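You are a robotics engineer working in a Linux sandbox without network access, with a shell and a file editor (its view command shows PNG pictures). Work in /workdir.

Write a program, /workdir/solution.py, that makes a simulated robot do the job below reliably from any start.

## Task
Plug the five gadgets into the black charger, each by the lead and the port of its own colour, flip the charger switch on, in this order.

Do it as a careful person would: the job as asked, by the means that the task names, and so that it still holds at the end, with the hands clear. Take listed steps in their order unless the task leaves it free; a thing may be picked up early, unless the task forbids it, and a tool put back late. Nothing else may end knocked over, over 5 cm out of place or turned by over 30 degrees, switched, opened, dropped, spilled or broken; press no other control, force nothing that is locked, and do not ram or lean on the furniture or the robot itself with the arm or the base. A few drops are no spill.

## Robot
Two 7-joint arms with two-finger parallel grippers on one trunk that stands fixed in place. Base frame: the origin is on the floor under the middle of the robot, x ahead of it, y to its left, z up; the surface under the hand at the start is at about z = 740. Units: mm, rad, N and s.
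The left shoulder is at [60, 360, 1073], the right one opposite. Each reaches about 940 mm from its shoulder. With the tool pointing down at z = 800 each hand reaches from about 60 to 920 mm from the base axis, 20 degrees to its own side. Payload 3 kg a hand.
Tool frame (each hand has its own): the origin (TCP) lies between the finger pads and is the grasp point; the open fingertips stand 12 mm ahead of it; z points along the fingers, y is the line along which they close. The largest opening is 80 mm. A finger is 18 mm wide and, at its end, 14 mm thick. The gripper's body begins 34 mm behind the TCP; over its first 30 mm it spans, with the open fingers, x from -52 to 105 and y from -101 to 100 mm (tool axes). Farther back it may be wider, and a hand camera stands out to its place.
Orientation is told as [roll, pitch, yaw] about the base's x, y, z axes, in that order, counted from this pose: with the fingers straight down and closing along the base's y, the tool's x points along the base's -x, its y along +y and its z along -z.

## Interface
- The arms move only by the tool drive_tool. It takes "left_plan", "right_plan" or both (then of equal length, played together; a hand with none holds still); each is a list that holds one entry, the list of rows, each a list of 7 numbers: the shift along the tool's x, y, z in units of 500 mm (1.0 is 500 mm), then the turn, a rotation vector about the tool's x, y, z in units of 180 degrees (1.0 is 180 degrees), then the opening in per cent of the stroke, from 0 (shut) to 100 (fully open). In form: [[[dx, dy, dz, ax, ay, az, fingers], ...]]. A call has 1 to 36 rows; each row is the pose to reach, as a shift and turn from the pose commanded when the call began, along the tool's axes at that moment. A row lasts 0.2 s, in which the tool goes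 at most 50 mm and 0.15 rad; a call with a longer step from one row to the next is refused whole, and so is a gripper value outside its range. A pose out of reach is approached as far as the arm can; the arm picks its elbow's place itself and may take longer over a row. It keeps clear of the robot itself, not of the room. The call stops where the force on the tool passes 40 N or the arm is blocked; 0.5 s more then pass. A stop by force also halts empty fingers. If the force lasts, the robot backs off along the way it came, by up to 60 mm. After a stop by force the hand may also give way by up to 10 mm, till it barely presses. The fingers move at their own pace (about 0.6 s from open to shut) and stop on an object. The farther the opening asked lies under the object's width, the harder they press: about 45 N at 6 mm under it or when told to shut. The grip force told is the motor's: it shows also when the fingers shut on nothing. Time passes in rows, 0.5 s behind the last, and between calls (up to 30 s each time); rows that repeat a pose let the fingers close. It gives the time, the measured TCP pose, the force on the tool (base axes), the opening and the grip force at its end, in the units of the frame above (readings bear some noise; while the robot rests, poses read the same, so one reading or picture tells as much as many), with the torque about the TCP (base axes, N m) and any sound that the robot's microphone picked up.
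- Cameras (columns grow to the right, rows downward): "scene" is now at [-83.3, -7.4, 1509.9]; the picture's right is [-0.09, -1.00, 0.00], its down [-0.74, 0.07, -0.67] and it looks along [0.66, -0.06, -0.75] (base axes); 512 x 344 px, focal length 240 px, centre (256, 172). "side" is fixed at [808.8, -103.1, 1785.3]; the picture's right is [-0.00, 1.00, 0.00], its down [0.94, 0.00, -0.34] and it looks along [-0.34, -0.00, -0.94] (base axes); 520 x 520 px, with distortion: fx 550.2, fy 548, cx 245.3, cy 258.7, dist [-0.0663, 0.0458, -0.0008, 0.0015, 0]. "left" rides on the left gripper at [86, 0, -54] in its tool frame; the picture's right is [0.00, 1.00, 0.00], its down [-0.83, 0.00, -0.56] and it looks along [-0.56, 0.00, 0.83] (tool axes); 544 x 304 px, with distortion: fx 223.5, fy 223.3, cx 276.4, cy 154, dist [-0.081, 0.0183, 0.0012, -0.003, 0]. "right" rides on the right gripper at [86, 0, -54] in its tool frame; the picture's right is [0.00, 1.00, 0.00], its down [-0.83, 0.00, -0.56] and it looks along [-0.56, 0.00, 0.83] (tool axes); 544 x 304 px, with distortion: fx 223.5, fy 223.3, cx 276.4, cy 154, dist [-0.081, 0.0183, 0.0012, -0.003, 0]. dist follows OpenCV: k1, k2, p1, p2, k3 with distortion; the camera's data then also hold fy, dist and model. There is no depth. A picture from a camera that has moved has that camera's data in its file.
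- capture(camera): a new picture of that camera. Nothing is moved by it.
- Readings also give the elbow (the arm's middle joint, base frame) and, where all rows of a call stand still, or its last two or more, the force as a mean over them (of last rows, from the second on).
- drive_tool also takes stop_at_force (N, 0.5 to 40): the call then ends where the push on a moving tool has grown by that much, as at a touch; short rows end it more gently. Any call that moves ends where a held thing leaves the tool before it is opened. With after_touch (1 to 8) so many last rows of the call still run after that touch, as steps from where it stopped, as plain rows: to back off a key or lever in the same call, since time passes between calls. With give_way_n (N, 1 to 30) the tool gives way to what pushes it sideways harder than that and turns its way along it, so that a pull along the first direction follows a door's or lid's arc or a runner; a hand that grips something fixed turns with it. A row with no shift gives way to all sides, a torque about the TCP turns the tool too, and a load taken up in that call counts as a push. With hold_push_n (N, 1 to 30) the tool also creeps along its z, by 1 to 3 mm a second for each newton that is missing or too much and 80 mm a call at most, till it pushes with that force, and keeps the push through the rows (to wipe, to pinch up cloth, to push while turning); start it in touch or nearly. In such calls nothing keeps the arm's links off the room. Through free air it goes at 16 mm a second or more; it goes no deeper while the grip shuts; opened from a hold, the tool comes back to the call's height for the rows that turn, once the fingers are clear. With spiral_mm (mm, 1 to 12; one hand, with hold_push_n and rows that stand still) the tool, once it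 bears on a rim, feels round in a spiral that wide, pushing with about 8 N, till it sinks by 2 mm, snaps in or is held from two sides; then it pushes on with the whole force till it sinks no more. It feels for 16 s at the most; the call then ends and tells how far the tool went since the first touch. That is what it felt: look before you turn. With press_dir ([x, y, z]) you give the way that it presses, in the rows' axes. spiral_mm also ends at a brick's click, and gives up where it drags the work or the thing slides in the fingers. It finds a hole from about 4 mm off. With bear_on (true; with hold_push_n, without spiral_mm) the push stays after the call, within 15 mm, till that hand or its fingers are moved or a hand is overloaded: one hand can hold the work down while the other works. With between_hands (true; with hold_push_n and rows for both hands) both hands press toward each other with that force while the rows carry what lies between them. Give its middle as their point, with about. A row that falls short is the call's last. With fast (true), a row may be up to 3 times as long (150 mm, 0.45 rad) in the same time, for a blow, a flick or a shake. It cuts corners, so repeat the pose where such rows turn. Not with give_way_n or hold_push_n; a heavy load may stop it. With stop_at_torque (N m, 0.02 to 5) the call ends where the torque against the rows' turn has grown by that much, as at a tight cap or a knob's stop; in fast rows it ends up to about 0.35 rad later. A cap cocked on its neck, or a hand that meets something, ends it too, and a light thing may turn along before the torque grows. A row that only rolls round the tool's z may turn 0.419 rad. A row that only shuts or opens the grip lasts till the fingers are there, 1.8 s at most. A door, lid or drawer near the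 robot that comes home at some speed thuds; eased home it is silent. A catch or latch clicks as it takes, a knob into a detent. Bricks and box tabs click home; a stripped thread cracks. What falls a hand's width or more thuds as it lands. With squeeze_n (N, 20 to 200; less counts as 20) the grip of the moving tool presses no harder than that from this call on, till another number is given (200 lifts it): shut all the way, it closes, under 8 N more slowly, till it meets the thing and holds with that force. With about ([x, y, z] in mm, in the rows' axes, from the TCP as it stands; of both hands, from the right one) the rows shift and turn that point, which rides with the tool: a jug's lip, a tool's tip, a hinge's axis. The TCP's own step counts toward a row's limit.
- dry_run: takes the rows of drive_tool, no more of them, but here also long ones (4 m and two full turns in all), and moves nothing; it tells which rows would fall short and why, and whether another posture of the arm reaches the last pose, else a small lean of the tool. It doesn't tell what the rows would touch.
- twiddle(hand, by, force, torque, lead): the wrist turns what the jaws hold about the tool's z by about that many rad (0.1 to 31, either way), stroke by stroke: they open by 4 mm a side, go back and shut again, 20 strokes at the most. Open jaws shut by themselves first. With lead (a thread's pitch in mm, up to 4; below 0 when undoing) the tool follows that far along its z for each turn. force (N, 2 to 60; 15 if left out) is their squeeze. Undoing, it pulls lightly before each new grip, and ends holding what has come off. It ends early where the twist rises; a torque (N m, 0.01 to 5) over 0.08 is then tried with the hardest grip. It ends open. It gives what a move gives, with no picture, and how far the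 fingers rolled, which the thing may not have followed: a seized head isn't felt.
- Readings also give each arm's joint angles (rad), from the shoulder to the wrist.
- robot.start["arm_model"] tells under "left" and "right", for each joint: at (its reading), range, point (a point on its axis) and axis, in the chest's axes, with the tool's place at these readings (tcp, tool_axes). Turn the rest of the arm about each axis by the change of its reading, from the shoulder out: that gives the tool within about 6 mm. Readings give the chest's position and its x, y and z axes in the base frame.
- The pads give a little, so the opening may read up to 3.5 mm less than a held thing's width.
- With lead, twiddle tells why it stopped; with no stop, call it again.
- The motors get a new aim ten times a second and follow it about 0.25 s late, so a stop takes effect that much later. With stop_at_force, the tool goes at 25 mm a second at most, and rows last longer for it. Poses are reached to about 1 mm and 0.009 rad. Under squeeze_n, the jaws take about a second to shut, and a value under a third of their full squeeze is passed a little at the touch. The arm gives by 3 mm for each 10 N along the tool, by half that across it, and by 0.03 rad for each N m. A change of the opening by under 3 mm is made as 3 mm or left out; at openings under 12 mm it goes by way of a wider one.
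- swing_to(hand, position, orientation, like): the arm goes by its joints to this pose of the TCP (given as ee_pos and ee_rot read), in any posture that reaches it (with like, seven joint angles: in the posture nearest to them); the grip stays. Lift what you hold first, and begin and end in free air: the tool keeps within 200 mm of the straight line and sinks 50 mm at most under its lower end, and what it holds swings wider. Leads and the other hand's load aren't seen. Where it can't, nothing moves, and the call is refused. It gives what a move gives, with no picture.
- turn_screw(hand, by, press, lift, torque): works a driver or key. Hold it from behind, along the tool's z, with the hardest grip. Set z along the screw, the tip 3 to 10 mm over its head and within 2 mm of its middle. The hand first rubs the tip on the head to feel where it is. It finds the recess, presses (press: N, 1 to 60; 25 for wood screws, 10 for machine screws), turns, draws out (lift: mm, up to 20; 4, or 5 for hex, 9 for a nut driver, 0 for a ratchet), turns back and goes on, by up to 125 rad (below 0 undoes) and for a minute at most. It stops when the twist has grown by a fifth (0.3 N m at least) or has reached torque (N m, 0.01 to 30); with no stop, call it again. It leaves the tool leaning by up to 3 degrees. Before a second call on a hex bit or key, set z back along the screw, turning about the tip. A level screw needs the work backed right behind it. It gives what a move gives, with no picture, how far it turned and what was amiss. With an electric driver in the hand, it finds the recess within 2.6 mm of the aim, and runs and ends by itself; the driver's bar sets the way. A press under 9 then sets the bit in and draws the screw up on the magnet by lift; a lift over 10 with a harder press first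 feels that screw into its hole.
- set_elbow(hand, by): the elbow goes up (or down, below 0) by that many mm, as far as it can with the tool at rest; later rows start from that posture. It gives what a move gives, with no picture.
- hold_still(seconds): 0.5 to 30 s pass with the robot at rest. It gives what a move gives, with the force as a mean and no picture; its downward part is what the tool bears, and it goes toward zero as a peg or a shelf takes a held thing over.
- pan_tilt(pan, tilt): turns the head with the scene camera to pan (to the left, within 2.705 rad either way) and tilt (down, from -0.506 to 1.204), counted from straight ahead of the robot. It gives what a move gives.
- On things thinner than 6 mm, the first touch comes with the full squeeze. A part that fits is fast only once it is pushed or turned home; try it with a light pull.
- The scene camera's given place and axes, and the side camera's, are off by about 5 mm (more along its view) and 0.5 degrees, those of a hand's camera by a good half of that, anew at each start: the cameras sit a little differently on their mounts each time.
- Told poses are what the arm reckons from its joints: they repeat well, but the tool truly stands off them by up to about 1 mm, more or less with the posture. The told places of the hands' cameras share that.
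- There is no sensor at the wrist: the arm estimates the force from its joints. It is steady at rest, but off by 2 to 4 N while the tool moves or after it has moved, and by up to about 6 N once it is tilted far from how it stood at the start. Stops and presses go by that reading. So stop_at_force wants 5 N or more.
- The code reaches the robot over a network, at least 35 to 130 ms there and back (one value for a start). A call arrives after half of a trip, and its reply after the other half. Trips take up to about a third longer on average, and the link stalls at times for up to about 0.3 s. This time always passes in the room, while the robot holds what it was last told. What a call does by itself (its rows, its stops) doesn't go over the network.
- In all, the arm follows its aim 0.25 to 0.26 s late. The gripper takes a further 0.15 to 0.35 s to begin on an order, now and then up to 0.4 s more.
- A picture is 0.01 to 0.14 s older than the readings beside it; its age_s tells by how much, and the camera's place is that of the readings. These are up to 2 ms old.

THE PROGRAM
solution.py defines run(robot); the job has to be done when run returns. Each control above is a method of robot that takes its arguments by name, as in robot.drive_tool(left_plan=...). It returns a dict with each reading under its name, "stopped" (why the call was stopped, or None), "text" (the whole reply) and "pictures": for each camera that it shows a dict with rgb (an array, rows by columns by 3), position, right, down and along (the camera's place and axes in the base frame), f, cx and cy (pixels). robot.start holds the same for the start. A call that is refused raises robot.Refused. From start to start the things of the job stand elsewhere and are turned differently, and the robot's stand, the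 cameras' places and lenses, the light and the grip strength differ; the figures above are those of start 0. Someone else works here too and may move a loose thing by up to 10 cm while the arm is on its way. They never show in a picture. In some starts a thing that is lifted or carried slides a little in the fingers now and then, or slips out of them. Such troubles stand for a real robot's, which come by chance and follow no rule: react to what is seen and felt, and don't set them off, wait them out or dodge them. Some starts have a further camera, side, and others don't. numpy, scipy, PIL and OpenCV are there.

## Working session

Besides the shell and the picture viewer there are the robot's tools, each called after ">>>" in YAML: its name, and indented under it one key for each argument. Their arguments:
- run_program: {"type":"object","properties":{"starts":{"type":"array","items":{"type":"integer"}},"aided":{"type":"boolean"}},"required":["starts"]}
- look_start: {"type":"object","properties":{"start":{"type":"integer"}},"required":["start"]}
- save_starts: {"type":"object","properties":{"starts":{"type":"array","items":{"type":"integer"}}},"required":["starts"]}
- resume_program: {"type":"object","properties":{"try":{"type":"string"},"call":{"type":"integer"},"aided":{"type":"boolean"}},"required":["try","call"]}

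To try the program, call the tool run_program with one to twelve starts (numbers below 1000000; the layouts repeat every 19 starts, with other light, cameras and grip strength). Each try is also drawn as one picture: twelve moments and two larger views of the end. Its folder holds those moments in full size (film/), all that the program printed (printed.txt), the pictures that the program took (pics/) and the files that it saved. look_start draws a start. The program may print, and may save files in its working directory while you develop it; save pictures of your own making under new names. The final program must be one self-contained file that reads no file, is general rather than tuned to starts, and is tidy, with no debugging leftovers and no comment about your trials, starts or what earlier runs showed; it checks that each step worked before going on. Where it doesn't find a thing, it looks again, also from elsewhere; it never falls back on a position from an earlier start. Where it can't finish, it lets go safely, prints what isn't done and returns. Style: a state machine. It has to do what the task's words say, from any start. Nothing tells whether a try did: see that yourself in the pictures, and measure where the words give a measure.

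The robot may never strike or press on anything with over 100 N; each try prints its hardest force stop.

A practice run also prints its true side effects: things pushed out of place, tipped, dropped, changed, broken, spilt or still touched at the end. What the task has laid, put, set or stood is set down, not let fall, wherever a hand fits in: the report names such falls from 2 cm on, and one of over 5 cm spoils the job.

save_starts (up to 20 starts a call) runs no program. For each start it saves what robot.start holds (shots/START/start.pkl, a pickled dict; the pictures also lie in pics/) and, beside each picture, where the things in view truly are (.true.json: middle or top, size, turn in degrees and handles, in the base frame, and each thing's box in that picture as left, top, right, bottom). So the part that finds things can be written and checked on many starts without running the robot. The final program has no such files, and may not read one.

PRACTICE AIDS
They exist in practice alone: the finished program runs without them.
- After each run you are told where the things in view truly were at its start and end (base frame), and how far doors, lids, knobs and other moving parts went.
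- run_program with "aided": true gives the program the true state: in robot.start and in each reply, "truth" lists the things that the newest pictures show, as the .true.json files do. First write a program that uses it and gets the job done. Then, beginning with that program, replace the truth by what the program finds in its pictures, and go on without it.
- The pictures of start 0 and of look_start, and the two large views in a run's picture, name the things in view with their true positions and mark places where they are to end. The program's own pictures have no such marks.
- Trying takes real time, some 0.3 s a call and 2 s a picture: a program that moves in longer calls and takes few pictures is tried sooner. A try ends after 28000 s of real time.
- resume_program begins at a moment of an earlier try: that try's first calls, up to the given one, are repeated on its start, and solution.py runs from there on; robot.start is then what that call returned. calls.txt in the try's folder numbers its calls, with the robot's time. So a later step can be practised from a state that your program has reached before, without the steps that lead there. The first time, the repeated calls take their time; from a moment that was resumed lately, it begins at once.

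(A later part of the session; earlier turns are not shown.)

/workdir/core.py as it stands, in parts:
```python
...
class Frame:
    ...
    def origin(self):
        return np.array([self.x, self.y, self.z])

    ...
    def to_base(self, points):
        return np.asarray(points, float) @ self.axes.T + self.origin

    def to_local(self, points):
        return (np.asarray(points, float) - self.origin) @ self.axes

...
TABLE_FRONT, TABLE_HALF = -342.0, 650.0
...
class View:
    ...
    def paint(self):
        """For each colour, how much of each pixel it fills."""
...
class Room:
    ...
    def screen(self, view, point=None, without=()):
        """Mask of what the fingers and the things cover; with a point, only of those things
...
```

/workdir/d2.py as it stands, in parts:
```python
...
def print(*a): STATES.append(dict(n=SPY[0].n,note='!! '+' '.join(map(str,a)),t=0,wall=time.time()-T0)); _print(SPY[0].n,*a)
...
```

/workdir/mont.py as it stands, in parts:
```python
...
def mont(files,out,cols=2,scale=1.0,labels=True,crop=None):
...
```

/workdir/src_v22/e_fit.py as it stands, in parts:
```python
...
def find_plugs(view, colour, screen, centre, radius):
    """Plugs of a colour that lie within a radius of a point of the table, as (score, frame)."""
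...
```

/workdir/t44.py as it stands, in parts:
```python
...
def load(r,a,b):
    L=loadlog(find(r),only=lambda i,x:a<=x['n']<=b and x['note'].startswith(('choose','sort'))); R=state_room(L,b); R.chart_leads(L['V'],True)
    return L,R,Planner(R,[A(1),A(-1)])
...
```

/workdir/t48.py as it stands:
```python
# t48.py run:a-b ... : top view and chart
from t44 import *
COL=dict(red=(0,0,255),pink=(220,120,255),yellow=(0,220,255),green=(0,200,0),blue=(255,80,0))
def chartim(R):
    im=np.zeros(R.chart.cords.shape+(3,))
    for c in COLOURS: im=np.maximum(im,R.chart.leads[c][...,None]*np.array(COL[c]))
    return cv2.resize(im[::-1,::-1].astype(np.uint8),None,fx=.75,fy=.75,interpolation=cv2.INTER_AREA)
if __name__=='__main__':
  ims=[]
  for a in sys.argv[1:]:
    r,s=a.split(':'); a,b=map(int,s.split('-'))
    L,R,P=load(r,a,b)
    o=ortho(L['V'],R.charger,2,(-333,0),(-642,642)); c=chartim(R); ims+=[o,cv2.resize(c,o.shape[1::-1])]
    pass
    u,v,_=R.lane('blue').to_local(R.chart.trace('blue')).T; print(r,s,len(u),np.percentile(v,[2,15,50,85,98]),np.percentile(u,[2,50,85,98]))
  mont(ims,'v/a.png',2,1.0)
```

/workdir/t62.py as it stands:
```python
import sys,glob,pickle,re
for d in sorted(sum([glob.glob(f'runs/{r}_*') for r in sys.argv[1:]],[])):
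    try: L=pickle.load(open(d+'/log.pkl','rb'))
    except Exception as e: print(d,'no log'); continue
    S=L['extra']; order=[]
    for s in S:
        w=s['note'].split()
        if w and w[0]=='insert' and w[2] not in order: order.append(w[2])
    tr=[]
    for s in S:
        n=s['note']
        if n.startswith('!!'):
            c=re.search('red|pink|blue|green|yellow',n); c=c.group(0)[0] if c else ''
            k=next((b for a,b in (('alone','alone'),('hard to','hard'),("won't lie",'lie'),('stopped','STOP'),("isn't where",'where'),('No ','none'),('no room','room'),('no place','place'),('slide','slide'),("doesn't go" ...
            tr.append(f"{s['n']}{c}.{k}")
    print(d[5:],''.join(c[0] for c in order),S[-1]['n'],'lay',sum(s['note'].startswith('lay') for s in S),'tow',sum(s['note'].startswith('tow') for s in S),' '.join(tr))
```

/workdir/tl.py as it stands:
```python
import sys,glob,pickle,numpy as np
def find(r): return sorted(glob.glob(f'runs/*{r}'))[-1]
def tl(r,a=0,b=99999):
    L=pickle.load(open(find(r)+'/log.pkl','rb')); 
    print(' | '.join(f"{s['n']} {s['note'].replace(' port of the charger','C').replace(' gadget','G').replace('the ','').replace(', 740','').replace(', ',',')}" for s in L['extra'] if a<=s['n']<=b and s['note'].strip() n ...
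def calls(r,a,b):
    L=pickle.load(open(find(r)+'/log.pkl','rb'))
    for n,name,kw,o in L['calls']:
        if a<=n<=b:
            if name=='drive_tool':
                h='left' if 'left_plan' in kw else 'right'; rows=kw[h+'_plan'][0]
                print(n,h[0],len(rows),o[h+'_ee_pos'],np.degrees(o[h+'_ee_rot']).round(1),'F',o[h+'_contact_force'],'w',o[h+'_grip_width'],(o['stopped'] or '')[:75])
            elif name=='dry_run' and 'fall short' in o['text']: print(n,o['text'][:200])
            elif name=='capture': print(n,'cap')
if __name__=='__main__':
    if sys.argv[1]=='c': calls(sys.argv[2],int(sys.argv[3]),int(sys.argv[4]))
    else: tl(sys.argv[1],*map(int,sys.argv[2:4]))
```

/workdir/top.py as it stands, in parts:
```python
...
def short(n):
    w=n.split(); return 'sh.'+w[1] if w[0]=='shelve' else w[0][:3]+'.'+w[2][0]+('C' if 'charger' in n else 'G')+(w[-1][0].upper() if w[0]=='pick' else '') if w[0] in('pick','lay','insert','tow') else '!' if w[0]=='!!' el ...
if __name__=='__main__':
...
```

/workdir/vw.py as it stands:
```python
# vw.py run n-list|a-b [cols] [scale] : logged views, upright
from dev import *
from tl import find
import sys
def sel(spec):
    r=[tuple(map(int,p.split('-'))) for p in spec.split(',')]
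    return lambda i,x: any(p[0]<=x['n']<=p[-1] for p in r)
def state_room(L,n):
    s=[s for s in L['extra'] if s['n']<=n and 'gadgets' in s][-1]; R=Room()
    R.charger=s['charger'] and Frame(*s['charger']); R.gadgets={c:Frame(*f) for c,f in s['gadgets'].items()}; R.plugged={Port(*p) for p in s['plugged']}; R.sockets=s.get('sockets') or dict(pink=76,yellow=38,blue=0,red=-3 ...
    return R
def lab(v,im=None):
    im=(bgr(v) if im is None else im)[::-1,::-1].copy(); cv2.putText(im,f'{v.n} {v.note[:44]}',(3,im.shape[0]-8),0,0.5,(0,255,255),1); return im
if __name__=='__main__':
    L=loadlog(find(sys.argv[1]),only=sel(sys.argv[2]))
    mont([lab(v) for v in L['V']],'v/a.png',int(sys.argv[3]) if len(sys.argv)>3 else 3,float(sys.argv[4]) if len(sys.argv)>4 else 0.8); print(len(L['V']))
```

>>> run_program:
  starts: [1037,1038,1045,1046,1047,1048]

```text
start 1037: the program ran to its end; ended at 1306 s after 778 calls; force stops 0; side effects: none; picture: runs/023_start1037/film.png
truly, at the start (base frame, mm): green lead middle [486.0, 77.0, 746.0]; green plug middle [426.0, -44.0, 746.0], turned -104.0 degrees; green plug middle [466.0, -55.0, 746.0], turned -104.0 degrees; red lead middle [442.0, 181.0, 742.0]; red plug middle [488.0, 25.0, 746.0], turned -78.0 degrees; red plug middle [527.0, 42.0, 746.0], turned 41.0 degrees; yellow lead middle [645.0, 112.0, 742.0]; yellow plug middle [643.0, -6.0, 746.0], turned -85.0 degrees; yellow plug middle [683.0, -17.0, 746.0], turned 167.0 degrees; blue lead middle [592.0, -169.0, 742.0]; blue plug middle [553.0, -26.0, 746.0], turned -91.0 degrees; blue plug middle [595.0, -22.0, 746.0], turned 143.0 degrees; pink lead middle [612.0, -272.0, 743.0]; pink plug middle [592.0, -153.0, 746.0], turned 80.0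 degrees; pink plug middle [632.0, -148.0, 746.0], turned -3.0 degrees; charger switch middle [757.0, -120.0, 797.0], turned to -9.0 degrees (shut -9.0, open 9.0)
truly, at the end (base frame, mm): green lead middle [579.0, -228.0, 755.0]; green plug middle [710.0, -342.0, 768.0], turned 159.0 degrees; green plug middle [700.0, -126.0, 768.0], turned -145.0 degrees; red lead middle [575.0, -281.0, 751.0]; red plug middle [706.0, -469.0, 768.0], turned 108.0 degrees; red plug middle [700.0, -88.0, 768.0], turned -124.0 degrees; yellow lead middle [592.0, -140.0, 755.0]; yellow plug middle [716.0, -233.0, 769.0], turned -9.0 degrees; yellow plug middle [700.0, -12.0, 768.0], turned -66.0 degrees; blue lead middle [571.0, 84.0, 749.0]; blue plug middle [698.0, 226.0, 768.0], turned 176.0 degrees; blue plug middle [700.0, -50.0, 768.0], turned -177.0 degrees; pink lead middle [586.0, 80.0, 752.0]; pink plug middle [710.0, 122.0, 768.0], turned -141.0 degrees; pink plug middle [700.0, 26.0, 768.0], turned 142.0 degrees; charger switch middle [757.0, -120.0, 797.0], turned to 9.0 degrees (shut -9.0, open 9.0)
truly, parts that move: charger switch turns from -9 (shut) to 9 (open) degrees: -9 at the start, -9 to 9 on the way, 9 at the end
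778 All is plugged in and on.

start 1038: the program ran to its end; ended at 1346 s after 799 calls; force stops 0; side effects: none; picture: runs/023_start1038/film.png
truly, at the start (base frame, mm): green lead middle [431.0, 402.0, 742.0]; green plug middle [391.0, 270.0, 746.0], turned -98.0 degrees; green plug middle [433.0, 263.0, 746.0], turned -125.0 degrees; red lead middle [475.0, 299.0, 742.0]; red plug middle [439.0, 138.0, 746.0], turned 178.0 degrees; red plug middle [480.0, 142.0, 746.0], turned -100.0 degrees; yellow lead middle [617.0, 318.0, 742.0]; yellow plug middle [572.0, 207.0, 746.0], turned -104.0 degrees; yellow plug middle [606.0, 182.0, 746.0], turned 129.0 degrees; blue lead middle [363.0, -137.0, 742.0]; blue plug middle [369.0, 11.0, 746.0], turned 39.0 degrees; blue plug middle [411.0, 3.0, 746.0], turned 66.0 degrees; pink lead middle [586.0, -175.0, 742.0]; pink plug middle [586.0, -52.0, 746.0], turned 55.0 degrees; pink plug middle [627.0, -59.0, 746.0], turned 49.0 degrees; charger switch middle [707.0, 30.0, 797.0], turned to -9.0 degrees (shut -9.0, open 9.0)
truly, at the end (base frame, mm): green lead middle [527.0, -72.0, 753.0]; green plug middle [660.0, -176.0, 768.0], turned -139.0 degrees; green plug middle [650.0, 24.0, 768.0], turned -123.0 degrees; red lead middle [520.0, -111.0, 751.0]; red plug middle [656.0, -292.0, 768.0], turned 131.0 degrees; red plug middle [650.0, 62.0, 768.0], turned -127.0 degrees; yellow lead middle [542.0, 9.0, 755.0]; yellow plug middle [666.0, -72.0, 768.0], turned -61.0 degrees; yellow plug middle [650.0, 138.0, 768.0], turned -174.0 degrees; blue lead middle [526.0, 249.0, 749.0]; blue plug middle [648.0, 406.0, 768.0], turned 152.0 degrees; blue plug middle [650.0, 100.0, 768.0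], turned -173.0 degrees; pink lead middle [536.0, 229.0, 752.0]; pink plug middle [660.0, 266.0, 768.0], turned -178.0 degrees; pink plug middle [650.0, 176.0, 768.0], turned 128.0 degrees; charger switch middle [707.0, 30.0, 797.0], turned to 9.0 degrees (shut -9.0, open 9.0)
truly, parts that move: charger switch turns from -9 (shut) to 9 (open) degrees: -9 at the start, -9 to 9 on the way, 9 at the end
799 All is plugged in and on.

start 1045: the program ran to its end; ended at 1454 s after 864 calls; force stops 1, the hardest at 40 N; side effects: none; picture: runs/023_start1045/film.png
truly, at the start (base frame, mm): green lead middle [464.0, 207.0, 742.0]; green plug middle [389.0, 91.0, 746.0], turned -114.0 degrees; green plug middle [427.0, 74.0, 746.0], turned -141.0 degrees; red lead middle [559.0, 144.0, 743.0]; red plug middle [475.0, 4.0, 746.0], turned 163.0 degrees; red plug middle [510.0, -11.0, 746.0], turned -156.0 degrees; yellow lead middle [592.0, 23.0, 744.0]; yellow plug middle [591.0, -109.0, 746.0], turned -167.0 degrees; yellow plug middle [632.0, -106.0, 746.0], turned 178.0 degrees; blue lead middle [436.0, -293.0, 742.0]; blue plug middle [430.0, -145.0, 746.0], turned 44.0 degrees; blue plug middle [472.0, -150.0, 746.0], turned 70.0 degrees; pink lead middle [519.0, -335.0, 742.0]; pink plug middle [512.0, -212.0, 746.0], turned 58.0 degrees; pink plug middle [554.0, -216.0, 746.0], turned 52.0 degrees; charger switch middle [707.0, -120.0, 797.0], turned to -9.0 degrees (shut -9.0, open 9.0)
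truly, at the end (base frame, mm): green lead middle [527.0, -224.0, 754.0]; green plug middle [660.0, -327.0, 768.0], turned -122.0 degrees; green plug middle [650.0, -126.0, 768.0], turned -157.0 degrees; red lead middle [571.0, -268.0, 757.0]; red plug middle [656.0, -462.0, 768.0], turned -91.0 degrees; red plug middle [649.0, -88.0, 768.0], turned -121.0 degrees; yellow lead middle [537.0, -122.0, 752.0]; yellow plug middle [666.0, -225.0, 768.0], turned 113.0 degrees; yellow plug middle [650.0, -12.0, 768.0], turned -167.0 degrees; blue lead middle [526.0, 102.0, 749.0]; blue plug middle [647.0, 258.0, 768.0], turned 161.0 degrees; blue plug middle [650.0, -50.0, 768.0], turned -128.0 degrees; pink lead middle [536.0, 86.0, 752.0]; pink plug middle [660.0, 136.0, 768.0], turned -153.0 degrees; pink plug middle [650.0, 26.0, 768.0], turned -149.0 degrees; charger switch middle [708.0, -120.0, 797.0], turned to 9.0 degrees (shut -9.0, open 9.0)
truly, parts that move: charger switch turns from -9 (shut) to 9 (open) degrees: -9 at the start, -9 to 9 on the way, 9 at the end
864 All is plugged in and on.

start 1046: the program ran to its end; ended at 1749 s after 1029 calls; force stops 0; side effects: none; picture: runs/023_start1046/film.png
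truly, at the start (base frame, mm): green lead middle [412.0, 244.0, 742.0]; green plug middle [353.0, 119.0, 746.0], turned -107.0 degrees; green plug middle [393.0, 107.0, 746.0], turned -134.0 degrees; red lead middle [506.0, 322.0, 742.0]; red plug middle [465.0, 177.0, 746.0], turned -112.0 degrees; red plug middle [501.0, 156.0, 746.0], turned -164.0 degrees; yellow lead middle [549.0, 181.0, 742.0]; yellow plug middle [544.0, 46.0, 746.0], turned 83.0 degrees; yellow plug middle [581.0, 64.0, 746.0], turned -100.0 degrees; blue lead middle [494.0, -105.0, 746.0]; blue plug middle [440.0, 30.0, 746.0], turned -64.0 degrees; blue plug middle [481.0, 40.0, 746.0], turned 115.0 degrees; pink lead middle [455.0, -154.0, 742.0]; pink plug middle [485.0, -34.0, 746.0], turned -100.0 degrees; pink plug middle [523.0, -51.0, 746.0], turned 159.0 degrees; charger switch middle [707.0, -20.0, 797.0], turned to -9.0 degrees (shut -9.0, open 9.0)
truly, at the end (base frame, mm): green lead middle [530.0, -133.0, 755.0]; green plug middle [660.0, -219.0, 768.0], turned -128.0 degrees; green plug middle [650.0, -26.0, 768.0], turned -127.0 degrees; red lead middle [523.0, -172.0, 749.0]; red plug middle [656.0, -366.0, 768.0], turned 169.0 degrees; red plug middle [650.0, 12.0, 768.0], turned 157.0 degrees; yellow lead middle [625.0, -44.0, 759.0]; yellow plug middle [650.0, 88.0, 768.0], turned -90.0 degrees; yellow plug middle [665.0, -131.0, 769.0], turned 2.0 degrees; blue lead middle [522.0, 192.0, 750.0]; blue plug middle [648.0, 347.0, 768.0], turned -139.0 degrees; blue plug middle [649.0, 50.0, 767.0], turned -174.0 degrees; pink lead middle [561.0, 207.0, 763.0]; pink plug middle [660.0, 230.0, 768.0], turned 166.0 degrees; pink plug middle [650.0, 126.0, 768.0],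 turned 16.0 degrees; charger switch middle [707.0, -20.0, 797.0], turned to 9.0 degrees (shut -9.0, open 9.0)
truly, parts that move: charger switch turns from -9 (shut) to 9 (open) degrees: -9 at the start, -9 to 9 on the way, 9 at the end
1029 All is plugged in and on.

start 1047: the program ran to its end; ended at 1530 s after 904 calls; force stops 0; side effects: none; picture: runs/023_start1047/film.png
truly, at the start (base frame, mm): green lead middle [545.0, 197.0, 742.0]; green plug middle [448.0, 98.0, 746.0], turned -125.0 degrees; green plug middle [482.0, 73.0, 746.0], turned -152.0 degrees; red lead middle [630.0, 50.0, 743.0]; red plug middle [554.0, -87.0, 746.0], turned -97.0 degrees; red plug middle [593.0, -101.0, 746.0], turned -109.0 degrees; yellow lead middle [627.0, 140.0, 742.0]; yellow plug middle [597.0, 13.0, 746.0], turned -143.0 degrees; yellow plug middle [638.0, 6.0, 746.0], turned 147.0 degrees; blue lead middle [465.0, -385.0, 742.0]; blue plug middle [454.0, -237.0, 746.0], turned 46.0 degrees; blue plug middle [496.0, -240.0, 746.0], turned 73.0 degrees; pink lead middle [550.0, -296.0, 742.0]; pink plug middle [523.0, -176.0, 746.0], turned 68.0 degrees; pink plug middle [565.0, -174.0, 746.0], turned 62.0 degrees; charger switch middle [757.0, -170.0, 797.0], turned to -9.0 degrees (shut -9.0, open 9.0)
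truly, at the end (base frame, mm): green lead middle [584.0, -259.0, 760.0]; green plug middle [710.0, -388.0, 769.0], turned 6.0 degrees; green plug middle [700.0, -176.0, 768.0], turned -135.0 degrees; red lead middle [573.0, -324.0, 749.0]; red plug middle [706.0, -516.0, 768.0], turned -102.0 degrees; red plug middle [700.0, -138.0, 768.0], turned 151.0 degrees; yellow lead middle [594.0, -196.0, 755.0]; yellow plug middle [716.0, -288.0, 768.0], turned 175.0 degrees; yellow plug middle [699.0, -62.0, 768.0], turned -169.0 degrees; blue lead middle [575.0, 49.0, 749.0]; blue plug middle [696.0, 199.0, 768.0], turned 76.0 degrees; blue plug middle [700.0, -100.0, 768.0], turned 128.0 degrees; pink lead middle [586.0, 32.0, 752.0]; pink plug middle [710.0, 79.0, 768.0], turned 175.0 degrees; pink plug middle [700.0, -24.0, 768.0], turned -111.0 degrees; charger switch middle [758.0, -170.0, 797.0], turned to 9.0 degrees (shut -9.0, open 9.0)
truly, parts that move: charger switch turns from -9 (shut) to 9 (open) degrees: -9 at the start, -9 to 9 on the way, 9 at the end
409 The fingers have no room at the blue plug.
904 All is plugged in and on.

start 1048: the program ran to its end; ended at 1443 s after 824 calls; force stops 0; side effects: none; picture: runs/023_start1048/film.png
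truly, at the start (base frame, mm): green lead middle [420.0, 155.0, 742.0]; green plug middle [375.0, 24.0, 746.0], turned -100.0 degrees; green plug middle [417.0, 16.0, 746.0], turned -127.0 degrees; red lead middle [512.0, 284.0, 742.0]; red plug middle [450.0, 133.0, 746.0], turned -150.0 degrees; red plug middle [491.0, 122.0, 746.0], turned -91.0 degrees; yellow lead middle [585.0, 206.0, 742.0]; yellow plug middle [579.0, 76.0, 746.0], turned -120.0 degrees; yellow plug middle [621.0, 75.0, 746.0], turned 164.0 degrees; blue lead middle [405.0, -236.0, 742.0]; blue plug middle [438.0, -92.0, 746.0], turned 29.0 degrees; blue plug middle [477.0, -107.0, 746.0], turned 55.0 degrees; pink lead middle [557.0, -171.0, 742.0]; pink plug middle [562.0, -48.0, 746.0], turned 53.0 degrees; pink plug middle [603.0, -57.0, 746.0], turned 47.0 degrees; charger switch middle [707.0, -70.0, 797.0], turned to -9.0 degrees (shut -9.0, open 9.0)
truly, at the end (base frame, mm): green lead middle [529.0, -179.0, 754.0]; green plug middle [660.0, -285.0, 767.0], turned 176.0 degrees; green plug middle [649.0, -76.0, 768.0], turned -146.0 degrees; red lead middle [520.0, -214.0, 753.0]; red plug middle [656.0, -402.0, 767.0], turned -172.0 degrees; red plug middle [650.0, -38.0, 768.0], turned -160.0 degrees; yellow lead middle [540.0, -89.0, 752.0]; yellow plug middle [666.0, -189.0, 768.0], turned -127.0 degrees; yellow plug middle [650.0, 38.0, 768.0], turned -123.0 degrees; blue lead middle [522.0, 139.0, 749.0]; blue plug middle [648.0, 282.0, 768.0], turned -143.0 degrees; blue plug middle [650.0, 0.0, 768.0], turned -129.0 degrees; pink lead middle [536.0, 130.0, 752.0]; pink plug middle [660.0, 176.0, 768.0], turned -165.0 degrees; pink plug middle [650.0, 76.0, 768.0],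 turned -116.0 degrees; charger switch middle [707.0, -70.0, 797.0], turned to 9.0 degrees (shut -9.0, open 9.0)
truly, parts that move: charger switch turns from -9 (shut) to 9 (open) degrees: -9 at the start, -9 to 9 on the way, 9 at the end
824 All is plugged in and on.
```

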